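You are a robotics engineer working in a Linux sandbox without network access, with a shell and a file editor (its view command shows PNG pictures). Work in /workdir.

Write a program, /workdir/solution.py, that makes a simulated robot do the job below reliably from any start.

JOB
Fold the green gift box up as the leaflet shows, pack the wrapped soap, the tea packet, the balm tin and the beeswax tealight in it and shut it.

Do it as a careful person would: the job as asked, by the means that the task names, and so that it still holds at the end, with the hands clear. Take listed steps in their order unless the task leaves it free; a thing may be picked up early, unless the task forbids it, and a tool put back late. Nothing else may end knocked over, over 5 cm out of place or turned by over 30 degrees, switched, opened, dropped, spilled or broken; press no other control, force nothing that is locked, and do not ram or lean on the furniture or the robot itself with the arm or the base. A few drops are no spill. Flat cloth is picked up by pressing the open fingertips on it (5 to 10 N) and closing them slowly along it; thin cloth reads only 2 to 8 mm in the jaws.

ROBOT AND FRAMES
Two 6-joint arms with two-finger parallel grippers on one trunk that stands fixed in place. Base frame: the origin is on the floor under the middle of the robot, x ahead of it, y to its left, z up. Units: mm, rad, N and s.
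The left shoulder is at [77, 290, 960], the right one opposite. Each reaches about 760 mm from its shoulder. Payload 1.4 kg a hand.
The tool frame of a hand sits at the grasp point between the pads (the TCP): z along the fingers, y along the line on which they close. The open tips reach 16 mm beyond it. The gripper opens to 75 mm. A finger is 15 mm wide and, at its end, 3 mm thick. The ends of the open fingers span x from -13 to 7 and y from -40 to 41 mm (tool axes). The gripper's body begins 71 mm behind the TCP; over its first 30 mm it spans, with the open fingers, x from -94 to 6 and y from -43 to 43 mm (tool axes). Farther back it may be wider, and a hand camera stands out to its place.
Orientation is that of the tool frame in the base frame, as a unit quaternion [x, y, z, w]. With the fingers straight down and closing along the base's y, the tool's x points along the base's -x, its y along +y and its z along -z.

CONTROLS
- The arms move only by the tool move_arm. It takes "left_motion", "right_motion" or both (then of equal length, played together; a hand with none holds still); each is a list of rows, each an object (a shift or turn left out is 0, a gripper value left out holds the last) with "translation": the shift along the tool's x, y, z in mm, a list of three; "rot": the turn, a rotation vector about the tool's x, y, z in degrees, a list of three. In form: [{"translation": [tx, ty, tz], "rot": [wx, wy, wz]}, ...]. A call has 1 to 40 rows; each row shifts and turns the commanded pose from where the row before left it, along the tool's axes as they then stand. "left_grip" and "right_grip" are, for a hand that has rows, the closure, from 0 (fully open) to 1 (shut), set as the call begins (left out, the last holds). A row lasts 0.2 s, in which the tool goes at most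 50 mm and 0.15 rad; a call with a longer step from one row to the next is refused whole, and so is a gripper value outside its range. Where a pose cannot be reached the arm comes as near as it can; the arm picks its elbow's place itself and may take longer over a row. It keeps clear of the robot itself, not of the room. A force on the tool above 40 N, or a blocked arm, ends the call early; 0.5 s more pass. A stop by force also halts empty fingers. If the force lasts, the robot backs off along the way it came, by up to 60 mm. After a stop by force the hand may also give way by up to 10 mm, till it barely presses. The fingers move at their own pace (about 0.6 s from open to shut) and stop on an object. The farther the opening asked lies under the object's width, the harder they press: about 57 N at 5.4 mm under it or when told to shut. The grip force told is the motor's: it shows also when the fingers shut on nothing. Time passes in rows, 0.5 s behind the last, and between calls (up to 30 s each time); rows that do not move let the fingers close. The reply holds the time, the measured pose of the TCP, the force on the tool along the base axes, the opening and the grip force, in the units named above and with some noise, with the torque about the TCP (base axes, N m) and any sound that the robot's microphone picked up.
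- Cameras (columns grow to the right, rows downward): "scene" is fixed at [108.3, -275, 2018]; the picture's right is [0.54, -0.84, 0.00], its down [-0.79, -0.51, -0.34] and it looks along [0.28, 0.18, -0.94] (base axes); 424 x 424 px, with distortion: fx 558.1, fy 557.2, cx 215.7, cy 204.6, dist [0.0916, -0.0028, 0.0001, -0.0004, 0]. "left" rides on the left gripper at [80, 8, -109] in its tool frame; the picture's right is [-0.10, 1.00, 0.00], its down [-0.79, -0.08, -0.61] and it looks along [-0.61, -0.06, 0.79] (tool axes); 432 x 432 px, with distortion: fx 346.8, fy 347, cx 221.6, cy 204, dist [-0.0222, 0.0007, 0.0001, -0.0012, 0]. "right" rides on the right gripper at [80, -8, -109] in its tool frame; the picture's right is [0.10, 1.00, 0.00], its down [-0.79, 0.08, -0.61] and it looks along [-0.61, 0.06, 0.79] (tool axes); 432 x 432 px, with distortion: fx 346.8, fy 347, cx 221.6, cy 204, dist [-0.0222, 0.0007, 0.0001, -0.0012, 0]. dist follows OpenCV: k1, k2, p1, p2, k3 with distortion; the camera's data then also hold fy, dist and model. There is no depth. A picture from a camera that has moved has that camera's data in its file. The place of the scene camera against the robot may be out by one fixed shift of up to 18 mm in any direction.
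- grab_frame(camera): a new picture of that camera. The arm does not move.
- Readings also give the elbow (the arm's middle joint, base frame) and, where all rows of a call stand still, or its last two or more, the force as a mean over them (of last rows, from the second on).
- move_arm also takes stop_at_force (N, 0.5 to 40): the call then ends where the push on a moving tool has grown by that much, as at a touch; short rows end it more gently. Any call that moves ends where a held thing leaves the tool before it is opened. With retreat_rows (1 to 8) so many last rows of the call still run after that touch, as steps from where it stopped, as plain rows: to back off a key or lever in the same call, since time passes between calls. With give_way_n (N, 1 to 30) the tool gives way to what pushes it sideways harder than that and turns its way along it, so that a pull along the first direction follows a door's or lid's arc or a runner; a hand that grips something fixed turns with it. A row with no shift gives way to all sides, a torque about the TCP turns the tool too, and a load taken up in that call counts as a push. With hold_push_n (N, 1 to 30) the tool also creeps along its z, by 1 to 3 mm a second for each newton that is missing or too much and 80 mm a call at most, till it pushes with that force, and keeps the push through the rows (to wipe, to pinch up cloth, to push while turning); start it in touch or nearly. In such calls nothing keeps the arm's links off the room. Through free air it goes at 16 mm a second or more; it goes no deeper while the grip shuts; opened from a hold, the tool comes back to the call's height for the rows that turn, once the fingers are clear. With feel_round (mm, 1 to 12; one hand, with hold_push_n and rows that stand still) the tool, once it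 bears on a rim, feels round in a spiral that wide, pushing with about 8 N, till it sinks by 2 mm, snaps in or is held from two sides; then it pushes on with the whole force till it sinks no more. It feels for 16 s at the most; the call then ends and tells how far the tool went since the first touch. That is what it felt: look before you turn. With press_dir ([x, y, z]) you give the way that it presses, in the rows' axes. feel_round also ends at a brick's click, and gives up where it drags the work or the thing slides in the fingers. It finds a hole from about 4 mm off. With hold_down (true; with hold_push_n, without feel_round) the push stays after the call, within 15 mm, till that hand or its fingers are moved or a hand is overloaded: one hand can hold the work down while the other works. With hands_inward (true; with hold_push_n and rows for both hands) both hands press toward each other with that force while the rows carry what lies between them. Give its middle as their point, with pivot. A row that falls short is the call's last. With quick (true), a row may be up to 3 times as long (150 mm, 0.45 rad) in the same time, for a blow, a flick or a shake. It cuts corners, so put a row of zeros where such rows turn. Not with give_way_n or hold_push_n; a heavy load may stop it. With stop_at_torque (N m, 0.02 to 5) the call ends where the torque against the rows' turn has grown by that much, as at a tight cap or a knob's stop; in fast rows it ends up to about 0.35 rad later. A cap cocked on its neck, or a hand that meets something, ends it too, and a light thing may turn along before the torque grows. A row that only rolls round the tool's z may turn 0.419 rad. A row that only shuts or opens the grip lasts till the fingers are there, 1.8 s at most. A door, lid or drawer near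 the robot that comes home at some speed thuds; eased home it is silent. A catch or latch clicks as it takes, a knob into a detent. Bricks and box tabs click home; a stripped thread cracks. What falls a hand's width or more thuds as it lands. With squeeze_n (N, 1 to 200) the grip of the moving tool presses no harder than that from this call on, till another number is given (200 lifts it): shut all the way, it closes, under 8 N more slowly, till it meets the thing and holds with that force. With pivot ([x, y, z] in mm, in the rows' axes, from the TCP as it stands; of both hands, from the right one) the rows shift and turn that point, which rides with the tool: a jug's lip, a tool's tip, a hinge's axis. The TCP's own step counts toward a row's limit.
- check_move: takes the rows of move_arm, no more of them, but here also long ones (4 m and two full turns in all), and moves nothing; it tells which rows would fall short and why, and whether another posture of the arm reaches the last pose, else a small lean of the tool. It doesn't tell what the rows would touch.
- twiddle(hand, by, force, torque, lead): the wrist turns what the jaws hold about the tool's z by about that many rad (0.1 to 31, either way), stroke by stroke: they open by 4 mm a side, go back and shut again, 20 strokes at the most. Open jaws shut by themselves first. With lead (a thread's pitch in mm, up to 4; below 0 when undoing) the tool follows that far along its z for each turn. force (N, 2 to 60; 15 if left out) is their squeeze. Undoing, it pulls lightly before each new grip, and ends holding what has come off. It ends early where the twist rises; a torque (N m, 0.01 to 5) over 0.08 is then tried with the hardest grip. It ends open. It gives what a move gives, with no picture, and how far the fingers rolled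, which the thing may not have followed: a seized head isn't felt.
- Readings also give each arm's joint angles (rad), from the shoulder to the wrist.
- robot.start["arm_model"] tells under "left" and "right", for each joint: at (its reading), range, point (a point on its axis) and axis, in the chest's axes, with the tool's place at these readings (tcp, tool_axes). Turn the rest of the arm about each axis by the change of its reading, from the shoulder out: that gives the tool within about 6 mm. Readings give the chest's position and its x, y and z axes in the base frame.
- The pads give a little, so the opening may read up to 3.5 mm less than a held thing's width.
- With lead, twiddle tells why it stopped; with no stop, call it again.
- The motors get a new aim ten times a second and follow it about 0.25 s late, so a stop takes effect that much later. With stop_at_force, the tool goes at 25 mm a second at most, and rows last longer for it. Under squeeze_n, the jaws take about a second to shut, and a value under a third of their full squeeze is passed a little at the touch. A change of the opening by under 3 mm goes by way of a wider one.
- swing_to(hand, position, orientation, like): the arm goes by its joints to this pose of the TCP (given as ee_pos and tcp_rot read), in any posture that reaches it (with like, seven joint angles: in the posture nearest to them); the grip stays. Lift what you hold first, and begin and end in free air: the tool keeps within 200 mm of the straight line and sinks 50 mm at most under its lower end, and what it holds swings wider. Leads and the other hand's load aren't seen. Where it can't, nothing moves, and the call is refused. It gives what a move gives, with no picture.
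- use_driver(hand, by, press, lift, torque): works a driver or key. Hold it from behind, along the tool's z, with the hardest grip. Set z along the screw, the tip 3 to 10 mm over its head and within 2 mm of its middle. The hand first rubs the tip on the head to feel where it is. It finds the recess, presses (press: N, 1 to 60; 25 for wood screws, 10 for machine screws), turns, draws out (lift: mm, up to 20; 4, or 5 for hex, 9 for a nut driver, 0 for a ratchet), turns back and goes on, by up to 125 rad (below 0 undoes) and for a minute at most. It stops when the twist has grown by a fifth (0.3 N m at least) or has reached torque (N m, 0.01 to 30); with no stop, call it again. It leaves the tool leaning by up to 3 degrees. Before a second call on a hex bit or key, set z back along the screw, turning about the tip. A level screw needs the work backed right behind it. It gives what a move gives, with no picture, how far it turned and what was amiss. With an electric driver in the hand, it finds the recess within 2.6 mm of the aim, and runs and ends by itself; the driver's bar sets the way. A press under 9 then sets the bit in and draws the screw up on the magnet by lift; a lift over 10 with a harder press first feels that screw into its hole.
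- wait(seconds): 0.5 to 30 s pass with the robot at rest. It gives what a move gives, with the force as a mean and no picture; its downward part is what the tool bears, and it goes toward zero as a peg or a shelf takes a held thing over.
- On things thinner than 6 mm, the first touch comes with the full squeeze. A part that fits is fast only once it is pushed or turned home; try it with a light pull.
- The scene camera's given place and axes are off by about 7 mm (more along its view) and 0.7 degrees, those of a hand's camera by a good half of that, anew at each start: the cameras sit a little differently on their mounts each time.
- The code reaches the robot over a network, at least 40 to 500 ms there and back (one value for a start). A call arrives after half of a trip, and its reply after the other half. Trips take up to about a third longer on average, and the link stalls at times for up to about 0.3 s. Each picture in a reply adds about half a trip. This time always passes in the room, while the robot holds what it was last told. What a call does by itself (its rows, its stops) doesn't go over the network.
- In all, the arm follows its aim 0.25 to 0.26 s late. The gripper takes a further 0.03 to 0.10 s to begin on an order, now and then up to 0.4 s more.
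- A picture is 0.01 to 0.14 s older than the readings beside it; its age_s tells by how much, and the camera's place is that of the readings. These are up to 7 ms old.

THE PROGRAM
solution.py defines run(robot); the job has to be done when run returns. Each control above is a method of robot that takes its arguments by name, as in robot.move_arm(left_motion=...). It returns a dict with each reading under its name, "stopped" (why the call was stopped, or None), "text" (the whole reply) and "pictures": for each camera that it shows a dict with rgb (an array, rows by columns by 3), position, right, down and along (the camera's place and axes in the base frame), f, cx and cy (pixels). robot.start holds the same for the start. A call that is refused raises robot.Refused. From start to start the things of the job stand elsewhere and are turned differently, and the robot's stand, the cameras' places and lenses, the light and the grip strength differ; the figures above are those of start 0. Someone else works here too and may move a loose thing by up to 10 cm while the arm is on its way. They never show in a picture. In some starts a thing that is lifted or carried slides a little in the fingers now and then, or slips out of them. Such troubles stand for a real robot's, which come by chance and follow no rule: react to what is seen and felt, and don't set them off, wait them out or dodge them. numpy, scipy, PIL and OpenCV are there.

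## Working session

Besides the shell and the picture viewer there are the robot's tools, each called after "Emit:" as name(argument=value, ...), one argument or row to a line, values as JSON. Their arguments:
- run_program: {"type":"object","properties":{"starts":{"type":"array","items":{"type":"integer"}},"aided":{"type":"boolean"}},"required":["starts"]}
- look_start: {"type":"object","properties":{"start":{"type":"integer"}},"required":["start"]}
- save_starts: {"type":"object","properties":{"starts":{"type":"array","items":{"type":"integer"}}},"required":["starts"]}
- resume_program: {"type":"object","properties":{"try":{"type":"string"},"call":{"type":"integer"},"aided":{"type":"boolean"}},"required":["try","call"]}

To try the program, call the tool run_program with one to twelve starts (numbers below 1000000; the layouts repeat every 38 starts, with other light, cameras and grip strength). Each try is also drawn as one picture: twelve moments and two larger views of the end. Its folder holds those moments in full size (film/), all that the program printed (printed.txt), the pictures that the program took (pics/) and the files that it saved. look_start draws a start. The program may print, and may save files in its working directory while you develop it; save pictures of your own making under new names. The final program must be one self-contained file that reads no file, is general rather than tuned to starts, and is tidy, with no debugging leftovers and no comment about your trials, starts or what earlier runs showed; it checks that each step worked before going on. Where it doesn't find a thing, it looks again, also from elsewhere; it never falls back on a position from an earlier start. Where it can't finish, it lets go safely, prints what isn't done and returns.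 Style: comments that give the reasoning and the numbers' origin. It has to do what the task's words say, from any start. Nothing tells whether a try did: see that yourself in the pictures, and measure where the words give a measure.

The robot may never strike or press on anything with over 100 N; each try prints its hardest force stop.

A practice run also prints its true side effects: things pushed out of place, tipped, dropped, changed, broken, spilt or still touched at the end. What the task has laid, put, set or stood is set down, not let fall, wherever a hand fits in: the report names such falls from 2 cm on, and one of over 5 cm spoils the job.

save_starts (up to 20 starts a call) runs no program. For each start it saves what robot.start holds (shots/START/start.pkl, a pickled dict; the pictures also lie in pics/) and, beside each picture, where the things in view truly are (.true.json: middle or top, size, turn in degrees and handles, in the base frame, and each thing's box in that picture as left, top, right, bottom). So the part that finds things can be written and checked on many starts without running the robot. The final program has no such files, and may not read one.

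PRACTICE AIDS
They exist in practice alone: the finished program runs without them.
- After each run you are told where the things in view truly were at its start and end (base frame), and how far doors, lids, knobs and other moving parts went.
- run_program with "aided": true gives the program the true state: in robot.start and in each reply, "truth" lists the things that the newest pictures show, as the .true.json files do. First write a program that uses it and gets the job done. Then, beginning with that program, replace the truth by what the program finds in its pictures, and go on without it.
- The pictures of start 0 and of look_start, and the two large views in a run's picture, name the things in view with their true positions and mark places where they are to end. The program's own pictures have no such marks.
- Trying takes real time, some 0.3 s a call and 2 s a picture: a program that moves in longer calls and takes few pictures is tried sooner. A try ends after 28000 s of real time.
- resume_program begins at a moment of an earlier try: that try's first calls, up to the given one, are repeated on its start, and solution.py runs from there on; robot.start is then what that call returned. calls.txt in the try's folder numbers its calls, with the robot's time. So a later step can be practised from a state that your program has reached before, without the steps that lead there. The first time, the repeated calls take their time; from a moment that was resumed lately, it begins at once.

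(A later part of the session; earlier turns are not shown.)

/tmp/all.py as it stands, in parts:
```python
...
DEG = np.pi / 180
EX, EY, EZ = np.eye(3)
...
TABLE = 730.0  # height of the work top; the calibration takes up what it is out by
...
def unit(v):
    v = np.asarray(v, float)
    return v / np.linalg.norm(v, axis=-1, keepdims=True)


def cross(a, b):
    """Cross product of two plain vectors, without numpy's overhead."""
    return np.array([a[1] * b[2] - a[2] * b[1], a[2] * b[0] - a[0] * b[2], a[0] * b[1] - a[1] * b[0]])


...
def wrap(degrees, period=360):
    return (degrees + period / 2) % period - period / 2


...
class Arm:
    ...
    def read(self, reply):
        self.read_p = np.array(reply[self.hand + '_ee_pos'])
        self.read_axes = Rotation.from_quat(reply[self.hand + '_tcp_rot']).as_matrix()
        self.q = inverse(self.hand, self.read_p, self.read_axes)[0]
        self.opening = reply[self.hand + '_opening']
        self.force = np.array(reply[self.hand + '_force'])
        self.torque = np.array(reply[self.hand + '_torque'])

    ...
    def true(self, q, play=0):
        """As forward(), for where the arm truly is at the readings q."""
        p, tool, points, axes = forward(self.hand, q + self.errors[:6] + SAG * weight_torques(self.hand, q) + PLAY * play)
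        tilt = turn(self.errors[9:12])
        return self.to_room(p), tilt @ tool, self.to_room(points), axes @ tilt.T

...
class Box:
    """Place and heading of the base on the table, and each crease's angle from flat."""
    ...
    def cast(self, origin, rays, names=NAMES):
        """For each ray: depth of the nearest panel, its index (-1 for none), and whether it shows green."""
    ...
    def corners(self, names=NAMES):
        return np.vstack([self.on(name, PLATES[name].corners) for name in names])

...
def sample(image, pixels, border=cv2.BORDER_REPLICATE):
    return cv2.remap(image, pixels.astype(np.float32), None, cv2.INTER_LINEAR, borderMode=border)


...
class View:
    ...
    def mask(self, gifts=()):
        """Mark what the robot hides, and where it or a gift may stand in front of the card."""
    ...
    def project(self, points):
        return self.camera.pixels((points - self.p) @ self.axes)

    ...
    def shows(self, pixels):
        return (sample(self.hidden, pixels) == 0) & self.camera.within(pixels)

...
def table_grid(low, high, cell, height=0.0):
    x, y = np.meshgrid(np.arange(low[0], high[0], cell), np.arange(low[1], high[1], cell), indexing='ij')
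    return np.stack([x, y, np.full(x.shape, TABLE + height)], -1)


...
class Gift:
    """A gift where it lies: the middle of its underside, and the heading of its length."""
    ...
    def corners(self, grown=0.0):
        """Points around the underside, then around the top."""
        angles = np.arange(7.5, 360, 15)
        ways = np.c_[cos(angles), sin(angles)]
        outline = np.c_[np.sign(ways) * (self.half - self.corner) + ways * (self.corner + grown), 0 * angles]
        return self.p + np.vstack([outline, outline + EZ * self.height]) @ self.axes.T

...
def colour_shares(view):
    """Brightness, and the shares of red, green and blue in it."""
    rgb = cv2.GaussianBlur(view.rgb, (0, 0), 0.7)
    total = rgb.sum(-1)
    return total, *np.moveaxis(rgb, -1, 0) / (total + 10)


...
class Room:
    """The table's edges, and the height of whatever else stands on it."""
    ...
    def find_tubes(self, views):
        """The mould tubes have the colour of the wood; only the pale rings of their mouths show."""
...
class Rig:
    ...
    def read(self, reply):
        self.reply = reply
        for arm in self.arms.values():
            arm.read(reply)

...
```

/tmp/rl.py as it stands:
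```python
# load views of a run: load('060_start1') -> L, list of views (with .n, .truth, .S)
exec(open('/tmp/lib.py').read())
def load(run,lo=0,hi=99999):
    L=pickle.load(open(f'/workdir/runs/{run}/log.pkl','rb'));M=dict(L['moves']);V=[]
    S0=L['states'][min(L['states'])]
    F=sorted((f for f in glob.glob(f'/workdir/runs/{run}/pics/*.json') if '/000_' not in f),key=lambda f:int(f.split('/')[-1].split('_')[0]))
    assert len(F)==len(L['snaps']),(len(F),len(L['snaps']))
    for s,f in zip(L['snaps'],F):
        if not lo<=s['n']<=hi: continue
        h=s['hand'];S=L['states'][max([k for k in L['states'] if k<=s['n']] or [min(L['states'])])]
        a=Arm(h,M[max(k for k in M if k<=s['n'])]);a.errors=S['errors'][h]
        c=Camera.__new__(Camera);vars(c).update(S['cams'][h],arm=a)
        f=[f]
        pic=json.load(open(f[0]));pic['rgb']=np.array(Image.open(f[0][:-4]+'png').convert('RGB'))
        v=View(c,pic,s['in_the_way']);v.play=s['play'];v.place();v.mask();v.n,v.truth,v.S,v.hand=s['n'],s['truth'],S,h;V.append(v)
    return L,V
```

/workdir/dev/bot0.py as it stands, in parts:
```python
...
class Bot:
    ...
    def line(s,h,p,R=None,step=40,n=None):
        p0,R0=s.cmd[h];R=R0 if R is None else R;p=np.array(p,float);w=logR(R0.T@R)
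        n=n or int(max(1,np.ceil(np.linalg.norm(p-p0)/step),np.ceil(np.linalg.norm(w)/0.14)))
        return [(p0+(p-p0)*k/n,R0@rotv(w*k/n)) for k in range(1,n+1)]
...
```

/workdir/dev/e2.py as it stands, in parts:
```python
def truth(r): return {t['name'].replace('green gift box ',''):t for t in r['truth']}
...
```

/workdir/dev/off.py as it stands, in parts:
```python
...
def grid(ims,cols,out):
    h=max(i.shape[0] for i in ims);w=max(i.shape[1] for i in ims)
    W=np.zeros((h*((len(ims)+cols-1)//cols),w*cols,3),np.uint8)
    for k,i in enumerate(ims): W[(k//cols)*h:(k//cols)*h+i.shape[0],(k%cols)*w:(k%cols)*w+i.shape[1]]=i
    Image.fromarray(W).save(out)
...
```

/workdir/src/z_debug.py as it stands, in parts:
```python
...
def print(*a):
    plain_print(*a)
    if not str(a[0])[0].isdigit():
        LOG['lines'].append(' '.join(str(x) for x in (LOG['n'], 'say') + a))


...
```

View /tmp/m.png

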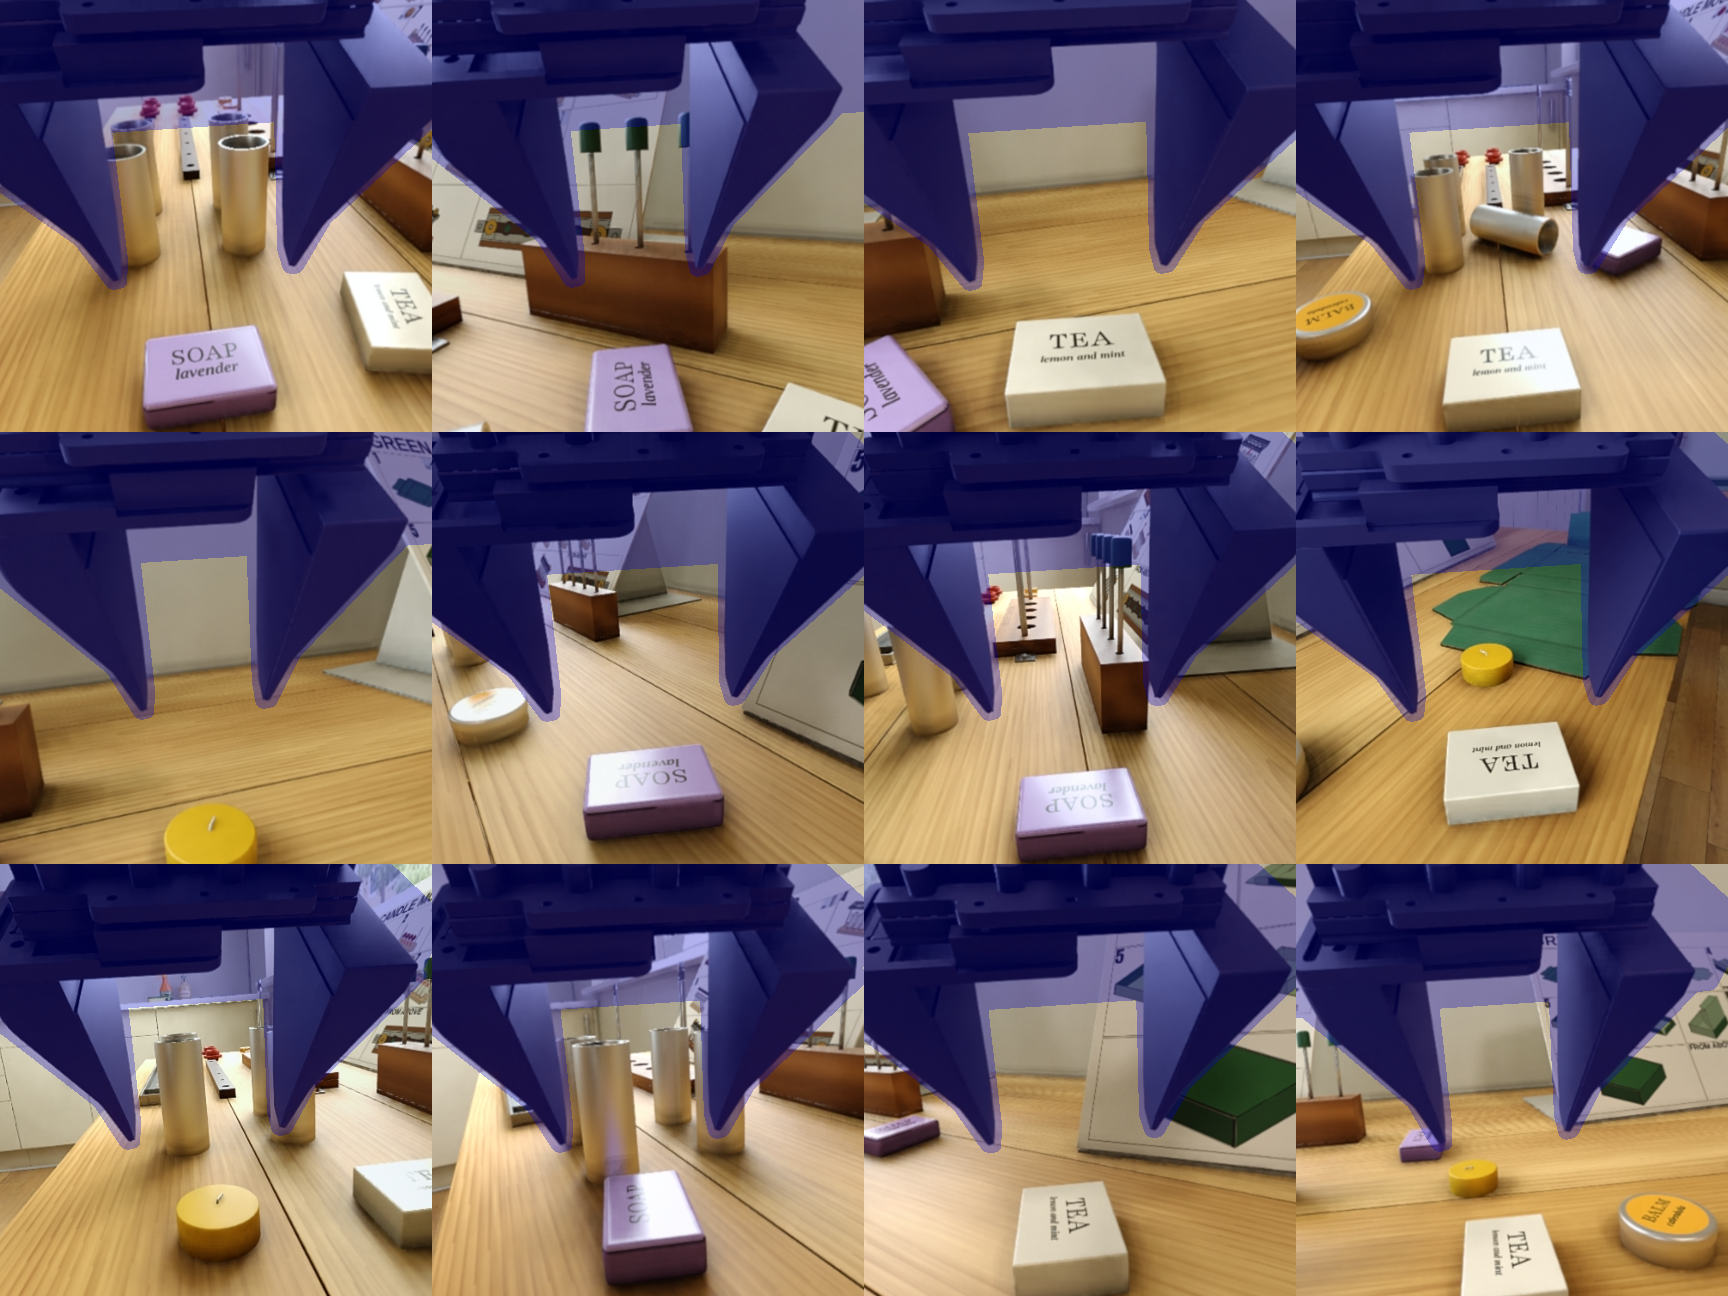

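```bash
cd /workdir; cat > /tmp/t.py <<'EOF'
exec(open('/tmp/rl.py').read())
ims=[]
for s in (1,3,5,7):
    L=pickle.load(open(f'/workdir/runs/060_start{s}/log.pkl','rb'));S=L['states'][min(L['states'])]
    H=S['room'][2];im=np.dstack([np.clip(H*1.7,0,255)]*3).astype(np.uint8);im[H>200]=(255,150,150);k=5
    im=cv2.resize(im,None,fx=k,fy=k,interpolation=cv2.INTER_NEAREST)
    def px(p): return (int((p[1]+700)/10*k+k/2),int((p[0]-100)/10*k+k/2))
    off=np.array(S['box'][:2])-L['snaps'][0]['truth'].get('box',{'centre':S['box']})['centre'][:2]
    tr=json.load(open(glob.glob(f'/workdir/shots/{s}/pics/*scene.true.json')[0]))
    tr=tr if isinstance(tr,list) else tr['things']
    for t in tr:
        if 'green' not in t['name']: cv2.circle(im,px(np.array(t['centre'][:2])+off),8,(0,255,0) if 'tube' in t['name'] else (255,255,0),1)
    cv2.line(im,px((S['room'][0],-700)),px((S['room'][0],800)),(0,120,255));cv2.line(im,px((100,S['room'][1])),px((1000,S['room'][1])),(0,120,255))
    ims.append(im[::-1,::-1]);print(s,off,S['room'][:2],[(t['name'],t['centre']) for t in tr if 'green' not in t['name']][4:])
grid(ims,2)
EOF
python3 /tmp/t.py
```

```text
1 [ 9.06 -2.72] (np.float64(358.0), np.float64(-446.0)) [('mould tube', [452.0, 495.0, 772.0]), ('mould tube', [452.0, 420.0, 772.0]), ('mould tube', [537.0, 495.0, 772.0]), ('mould tube', [537.0, 420.0, 772.0]), ('pouring pan', [422.0, 700.0, 737.0])]
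3 [7.99 1.44] (np.float64(206.0), np.float64(-490.0)) [('mould tube', [302.0, 370.0, 772.0])]
5 [ 1.16 -4.96] (np.float64(254.0), np.float64(-346.0)) []
7 [ 8.1  -0.05] (np.float64(358.0), np.float64(-442.0)) [('mould tube', [452.0, 495.0, 772.0]), ('mould tube', [452.0, 420.0, 772.0]), ('mould tube', [537.0, 495.0, 772.0])]
```

View /tmp/m.png

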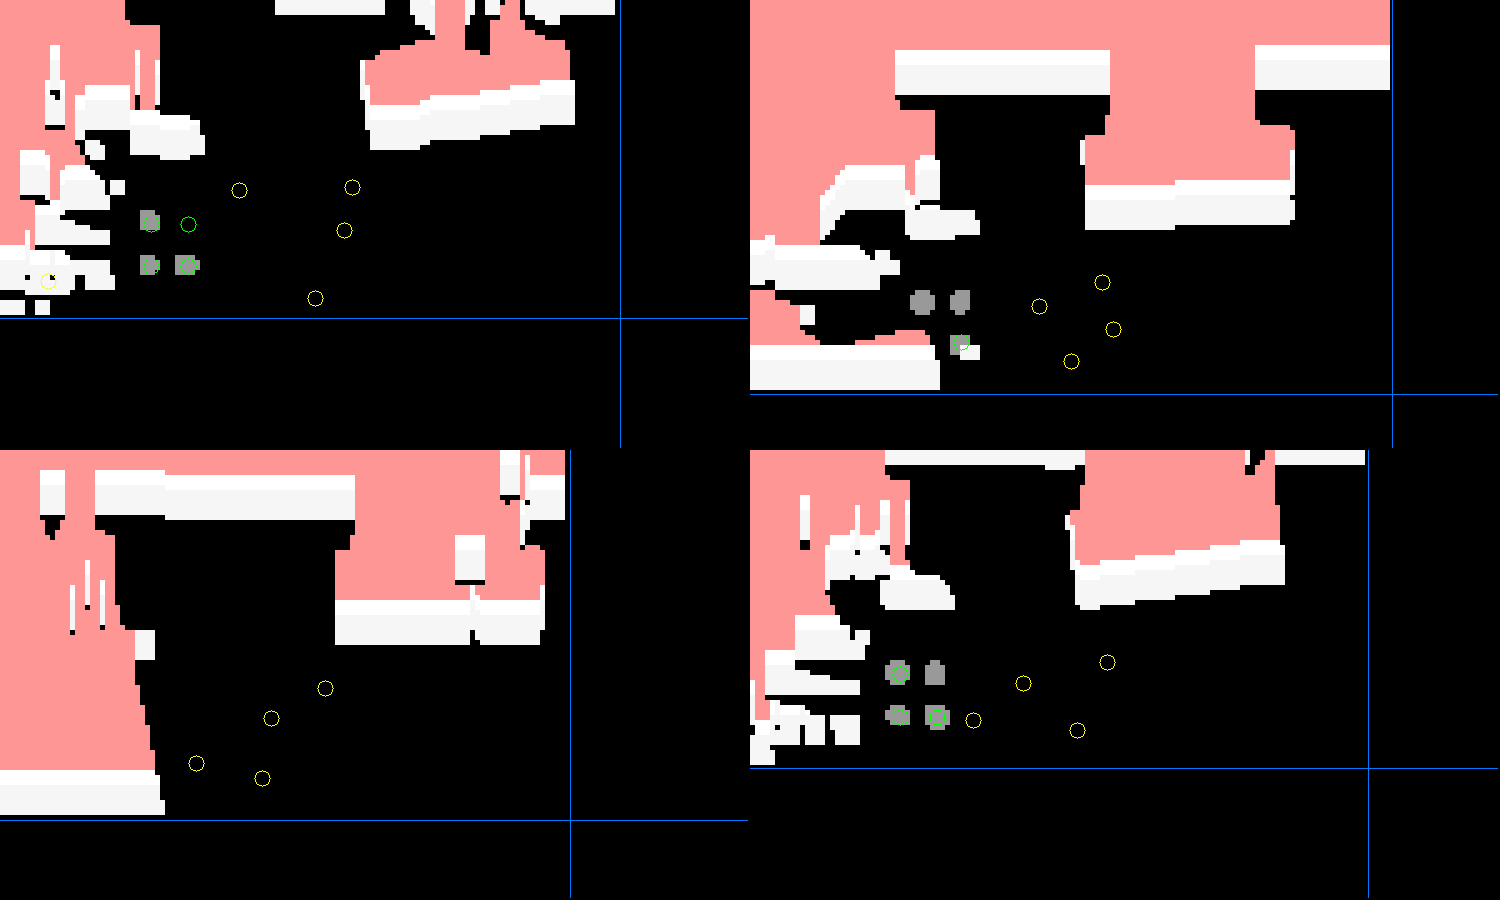

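```bash
cd /workdir; cat > /tmp/t.py <<'EOF'
exec(open('/tmp/rl.py').read())
ims=[]
for s in (1,3,5,7):
    L,V=load(f'060_start{s}',0,40);S=L['states'][min(L['states'])]
    R=Room();R.near,R.right=S['room'][:2];gifts=[Gift(n,*g) for n,g in S['gifts'].items()]
    for v in V: v.mask(gifts)
    R.find_tubes(V[:8]);D=R.dbg
    T=[(R.near+a,R.right+b) for a in (103,188) for b in (863,938)]
    m=np.ones_like(D,bool);out=[]
    for x,y in T:
        i,j=int((x-100)/2),int((y+700)/2);out.append(D[i-8:i+9,j-8:j+9].max());m[i-15:i+16,j-15:j+16]=0
    m[:int((R.near-100)/2)+5]=0;m[:,int((R.right+700+845)/2):]=0;m[int((R.near+250)/2):]=0
    k=np.unravel_index((D*m).argmax(),D.shape)
    print(s,np.array(out),'else %.2f'%(D*m).max(),100+2*k[0],-700+2*k[1])
    ims+=[v.rgb.astype(np.uint8) for v in V[:8:2]]
grid(ims,4)
EOF
python3 /tmp/t.py
```

```text
1 [0.57 0.32 0.11 0.37] else 0.11 646 24
3 [0.43 0.   0.55 0.36] else 0.17 216 -90
5 [0. 0. 0. 0.] else 0.20 590 0
7 [0.69 0.32 0.48 0.4 ] else 0.18 666 28
```

View /tmp/m.png

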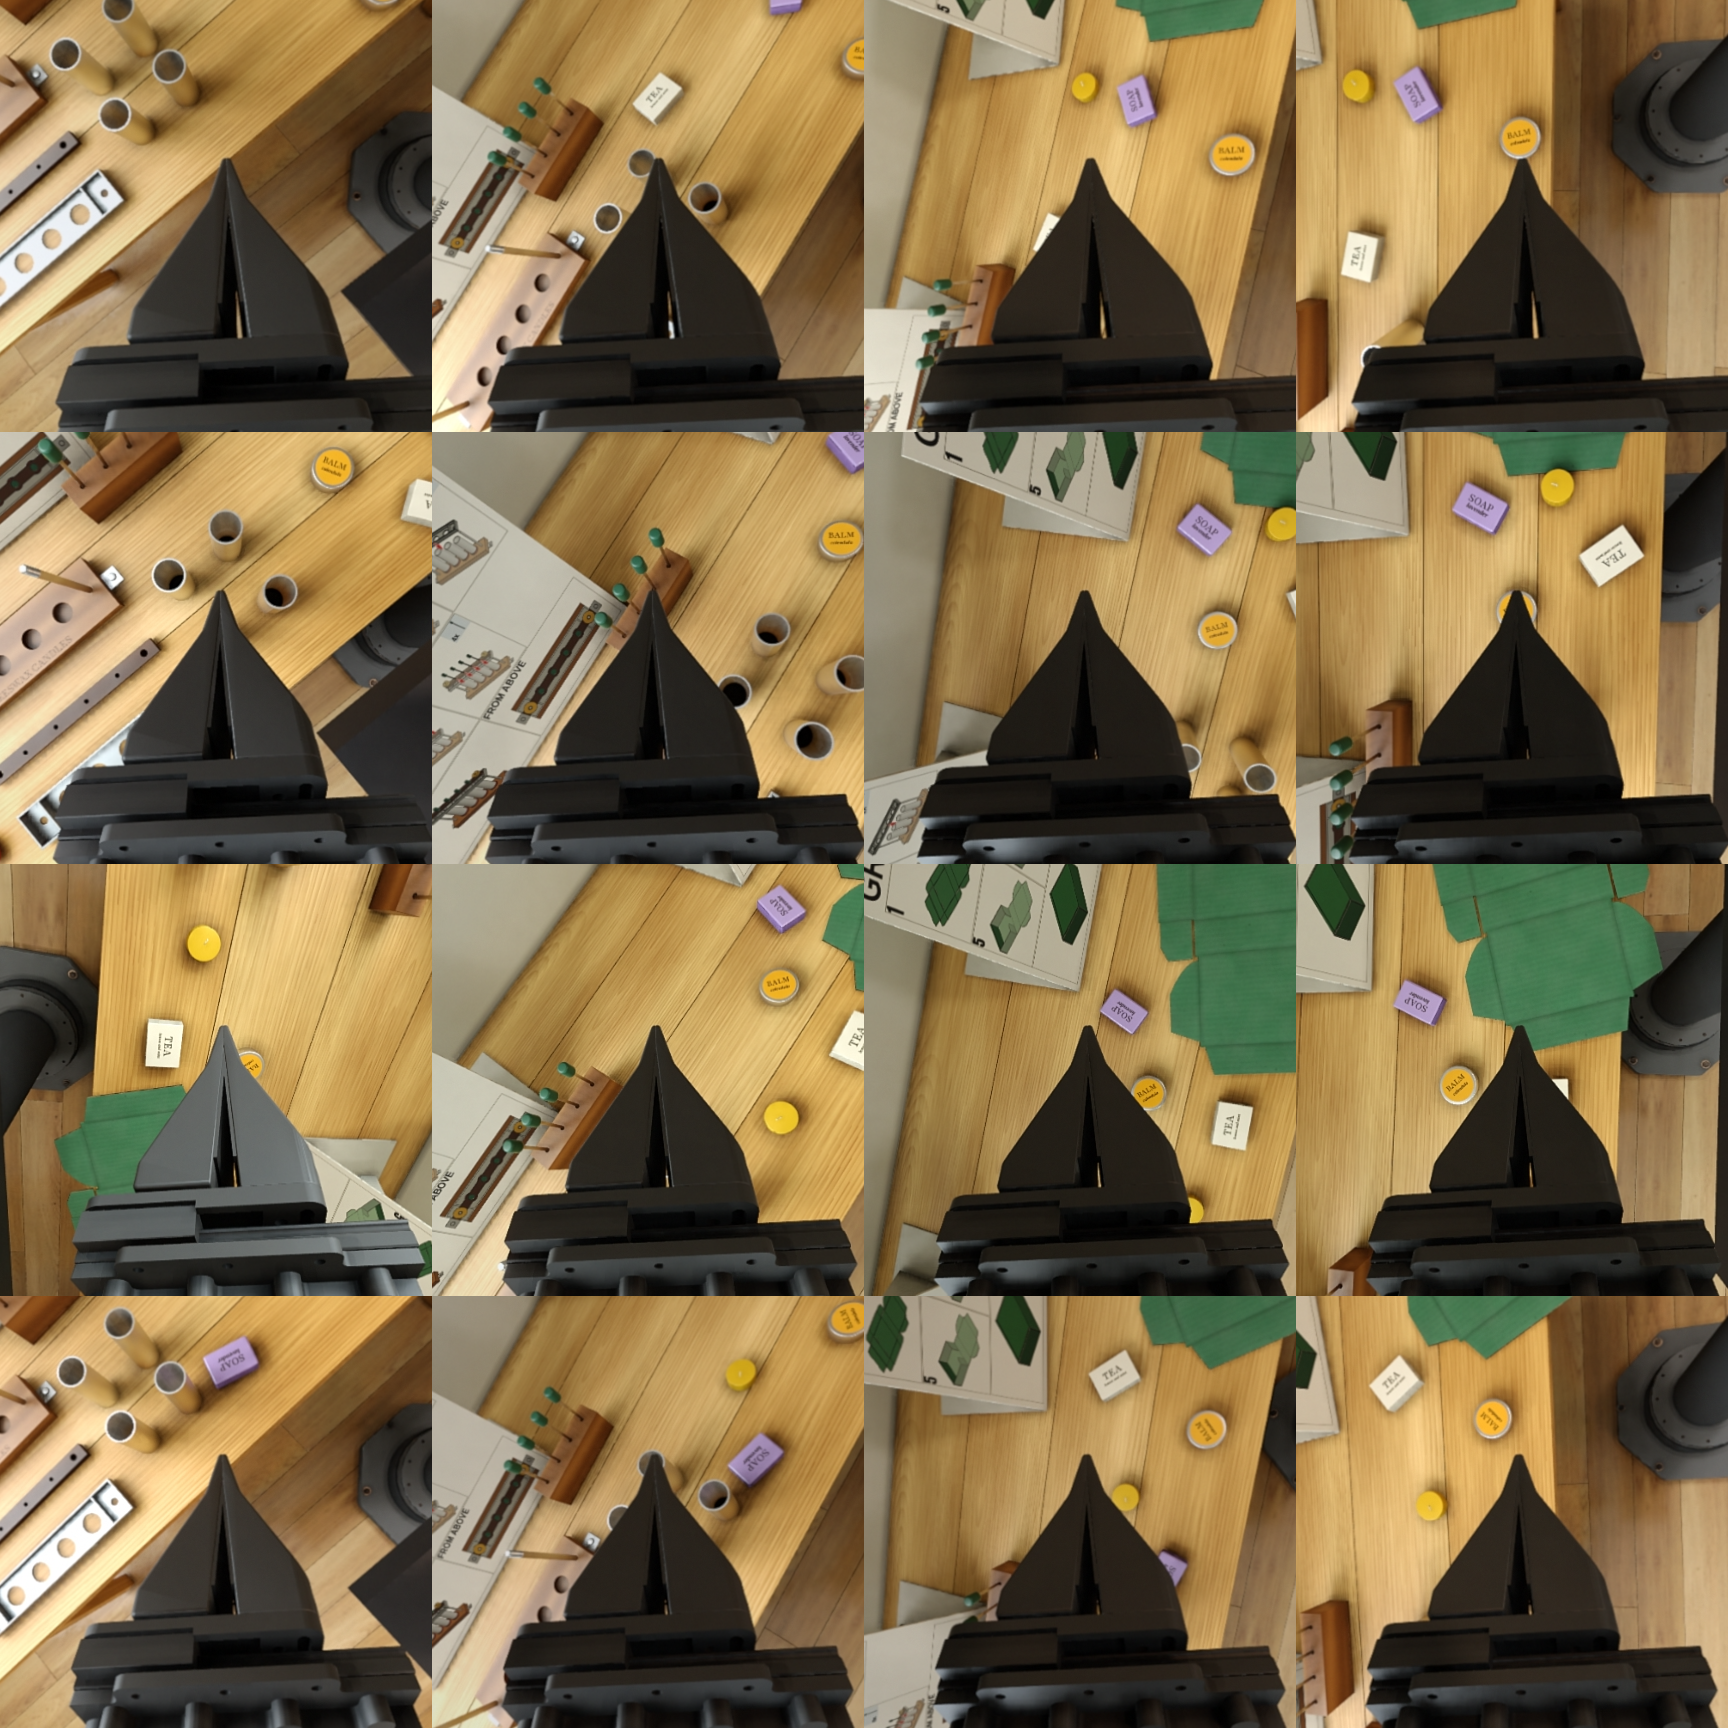

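```bash
cd /workdir; cat > /tmp/tg.py <<'EOF'
def gift_outline(view, gift):
    """Points 3 mm apart on the edges of a gift that a camera sees, and the edges' directions."""
    rings = gift.corners().reshape(2, 24, 3)
    lengths = np.r_[0, np.cumsum(np.linalg.norm(np.roll(rings[0], -1, 0) - rings[0], axis=1))]
    marks = np.arange(0, lengths[-1], 3)
    below, ahead = (np.column_stack([np.interp(at, lengths[:-1], axis, period=lengths[-1]) for axis in rings[0].T])
                    for at in (marks, marks + 0.1))
    ways = unit(ahead - below)
    facing = (np.cross(ways, EZ) * (view.p - below)).sum(1) > 0
    return np.vstack([below + EZ * gift.height, below[facing]]), np.vstack([ways, ways[facing]])


def trace_gift(view, gift, box, reach):
    total, red, green, blue = colour_shares(view)
    down, right = np.gradient(cv2.GaussianBlur(np.dstack([np.log(total + 30) / KL, blue / KC, (green - red) / KC]), (0, 0), SG), axis=(0, 1))
    edges = np.dstack([(right ** 2 - down ** 2).sum(-1), 2 * (right * down).sum(-1)]) / (1 + (right ** 2 + down ** 2).sum(-1))[..., None]
    shifts = table_grid((-reach, -reach), (reach + 0.5, reach + 0.5), 1.0, -TABLE).reshape(-1, 1, 3)
    best = (-np.inf, None)
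    for yaw in gift.yaw + np.arange(-15, 16, 3) if not gift.round else [0]:
        points, ways = gift_outline(view, Gift(gift.name, gift.p, yaw))
        hidden = box.cast(view.p, points - view.p)[0] < 0.97
        pixels, along = view.project(points + shifts), unit(view.project(points + ways) - view.project(points))
        shown = view.shows(pixels) & ~hidden
        found = sample(edges, pixels)
        votes = shown * (found[..., 0] * (along[:, 1] ** 2 - along[:, 0] ** 2) - 2 * found[..., 1] * along[:, 0] * along[:, 1])
        quarter = np.eye(4)[np.round((np.arctan2(ways[:, 1], ways[:, 0]) / DEG - yaw) / 90).astype(int) % 4]
        sides = np.sort(votes @ quarter / (shown @ quarter + 2), 1)
        scores = votes.sum(1) / (shown.sum(1) + 5) + sides[:, 1] * 0.5
        k = scores.argmax()
        if scores[k] > best[0]:
            best = scores[k], Gift(gift.name, gift.p + shifts[k, 0], yaw), sides[k]
    return best
EOF
cat > /tmp/t.py <<'EOF'
exec(open('/tmp/rl.py').read());exec(open('/tmp/tg.py').read())
import re
KL,KC,SG=[float(x) for x in sys.argv[1:4]]
ims=[];rng=np.random.default_rng(0);pos=[];neg=[]
for s in (1,3,5,7):
    L,V=load(f'060_start{s}',40);V={v.n:v for v in V};S=L['states'][min(L['states'])]
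    off=np.array(S['box'][:2])-L['snaps'][0]['truth']['box']['centre'][:2]
    for l in L['lines']:
        m=re.match(r'(\d+) +gift (.*?) 1 \[',l)
        if not m: continue
        v=V[int(m[1])];n=m[2];t=v.truth[n];p=np.r_[t['centre'][:2]+off,TABLE];box=Box([0,-2000],0)
        t0=time.time();sc,g,sides=trace_gift(v,Gift(n,p+[*rng.uniform(-8,8,2),0],t['yaw']+rng.uniform(-6,6)),box,18);dt=time.time()-t0
        ns=[trace_gift(v,Gift(n,p+d,t['yaw']),box,18)[0] for d in ([35,0,0],[-35,0,0],[0,35,0],[0,-35,0],[60,30,0],[-30,-60,0])]
        pos.append(sc);neg+=ns
        if len(sys.argv)>4: print(s,m[1],n,'%.2f'%sc,sides,(g.p-p)[:2],0 if g.round else round(wrap(g.yaw-t['yaw'],180)),'neg %.2f'%max(ns),'%.2f s'%dt)
        im=v.rgb.astype(np.uint8).copy()
        for q in v.project(gift_outline(v,g)[0]): cv2.circle(im,q.round().astype(int).tolist(),1,(255,0,0),-1)
        ims.append(im[:200,90:350][::-1,::-1])
print(np.sort(pos)[:8],np.sort(neg)[-8:])
grid(ims,6)
EOF
python3 /tmp/t.py 0.03 0.005 1.0 v
```

```text
1 41 soap 1.22 [0.77 0.77 0.81 0.86] [2.19 2.32] 0 neg 0.57 0.14 s
1 59 soap 1.26 [0.76 0.8  0.83 0.87] [0.26 4.01] 2 neg 0.76 0.14 s
1 61 balm tin 1.17 [0.75 0.75 0.77 0.79] [ 1.71 -1.33] 0 neg 0.42 0.03 s
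1 79 balm tin 1.14 [0.69 0.73 0.77 0.83] [1.96 0.05] 0 neg 0.36 0.03 s
1 138 soap 1.25 [0.76 0.8  0.84 0.85] [4.72 3.54] 0 neg 0.81 0.16 s
1 157 soap 1.28 [0.19 0.84 0.85 0.87] [5.81 7.81] 0 neg 0.72 0.14 s
1 159 tea packet 1.08 [0.05 0.75 0.81 0.84] [4.8  1.76] 0 neg 0.62 0.17 s
1 179 tea packet 1.22 [0.56 0.81 0.83 0.86] [-1.01  7.73] 2 neg 0.82 0.17 s
1 181 tealight 1.16 [0.72 0.72 0.77 0.81] [2.85 1.14] 0 neg 0.43 0.03 s
1 198 tealight 1.14 [0.33 0.76 0.77 0.78] [4.69 3.97] 0 neg 0.32 0.03 s
1 200 balm tin 1.15 [0.67 0.75 0.78 0.78] [4.02 0.22] 0 neg 0.38 0.03 s
1 217 balm tin 1.17 [0.73 0.76 0.79 0.81] [ 1.54 -0.59] 0 neg 0.35 0.04 s
3 76 soap 1.19 [0.69 0.78 0.8  0.82] [-3.23  1.23] 2 neg 0.71 0.14 s
3 94 soap 1.25 [0.74 0.8  0.8  0.88] [-4.28  5.14] 1 neg 0.86 0.14 s
3 96 tea packet 1.21 [0.74 0.78 0.81 0.85] [-1.49 -1.59] 2 neg 0.39 0.15 s
3 113 tea packet 1.29 [0.77 0.85 0.85 0.85] [-2.76  2.63] 1 neg 0.77 0.14 s
3 115 tealight 1.18 [0.72 0.76 0.8  0.8 ] [-1.66 -0.68] 0 neg 0.33 0.02 s
3 132 tealight 1.16 [0.68 0.77 0.78 0.8 ] [-2.17 -0.98] 0 neg 0.36 0.03 s
3 134 balm tin 1.13 [0.57 0.75 0.76 0.79] [-2.62 -1.6 ] 0 neg 0.45 0.03 s
3 151 balm tin 1.20 [0.68 0.78 0.79 0.82] [-2.26  2.69] 0 neg 0.33 0.03 s
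5 87 soap 1.23 [0.77 0.78 0.8  0.88] [1.47 0.18] -2 neg 0.54 0.14 s
5 106 soap 1.30 [0.83 0.84 0.85 0.88] [ 2.29 -0.22] -1 neg 0.63 0.14 s
5 108 tea packet 1.18 [0.6  0.8  0.81 0.9 ] [3.19 1.07] -2 neg 0.59 0.14 s
5 125 tea packet 1.32 [0.83 0.85 0.88 0.9 ] [3.69 1.07] -1 neg 0.51 0.15 s
5 127 tealight 1.01 [0.52 0.6  0.69 0.8 ] [3.05 7.27] 0 neg 0.38 0.03 s
5 143 tealight 1.17 [0.71 0.74 0.77 0.78] [3.8  0.92] 0 neg 0.34 0.03 s
5 145 balm tin 0.72 [0.   0.   0.   0.84] [3.18 1.36] 0 neg 0.26 0.03 s
5 164 balm tin 1.23 [0.69 0.82 0.83 0.86] [1.96 2.47] 0 neg 0.27 0.03 s
7 79 soap 1.26 [0.7  0.83 0.83 0.87] [0.63 9.75] 0 neg 0.77 0.14 s
7 95 soap 1.28 [0.81 0.81 0.83 0.87] [1.91 2.84] 0 neg 0.62 0.15 s
7 97 tea packet 1.25 [0.79 0.8  0.81 0.88] [0.84 3.49] 0 neg 0.55 0.12 s
7 113 tea packet 1.26 [0.65 0.83 0.84 0.85] [4.82 1.7 ] -1 neg 0.62 0.11 s
7 115 tealight 1.18 [0.66 0.78 0.79 0.81] [1.38 2.56] 0 neg 0.24 0.02 s
7 134 tealight 1.16 [0.73 0.74 0.75 0.77] [0.16 1.68] 0 neg 0.31 0.02 s
7 136 balm tin 1.17 [0.75 0.76 0.76 0.8 ] [-0.17 -2.22] 0 neg 0.52 0.02 s
7 155 balm tin 1.04 [0.55 0.66 0.8  0.8 ] [1.62 1.08] 0 neg 0.26 0.02 s
[0.72 1.01 1.04 1.08 1.13 1.14 1.14 1.15] [0.74 0.76 0.77 0.77 0.78 0.81 0.82 0.86]
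```

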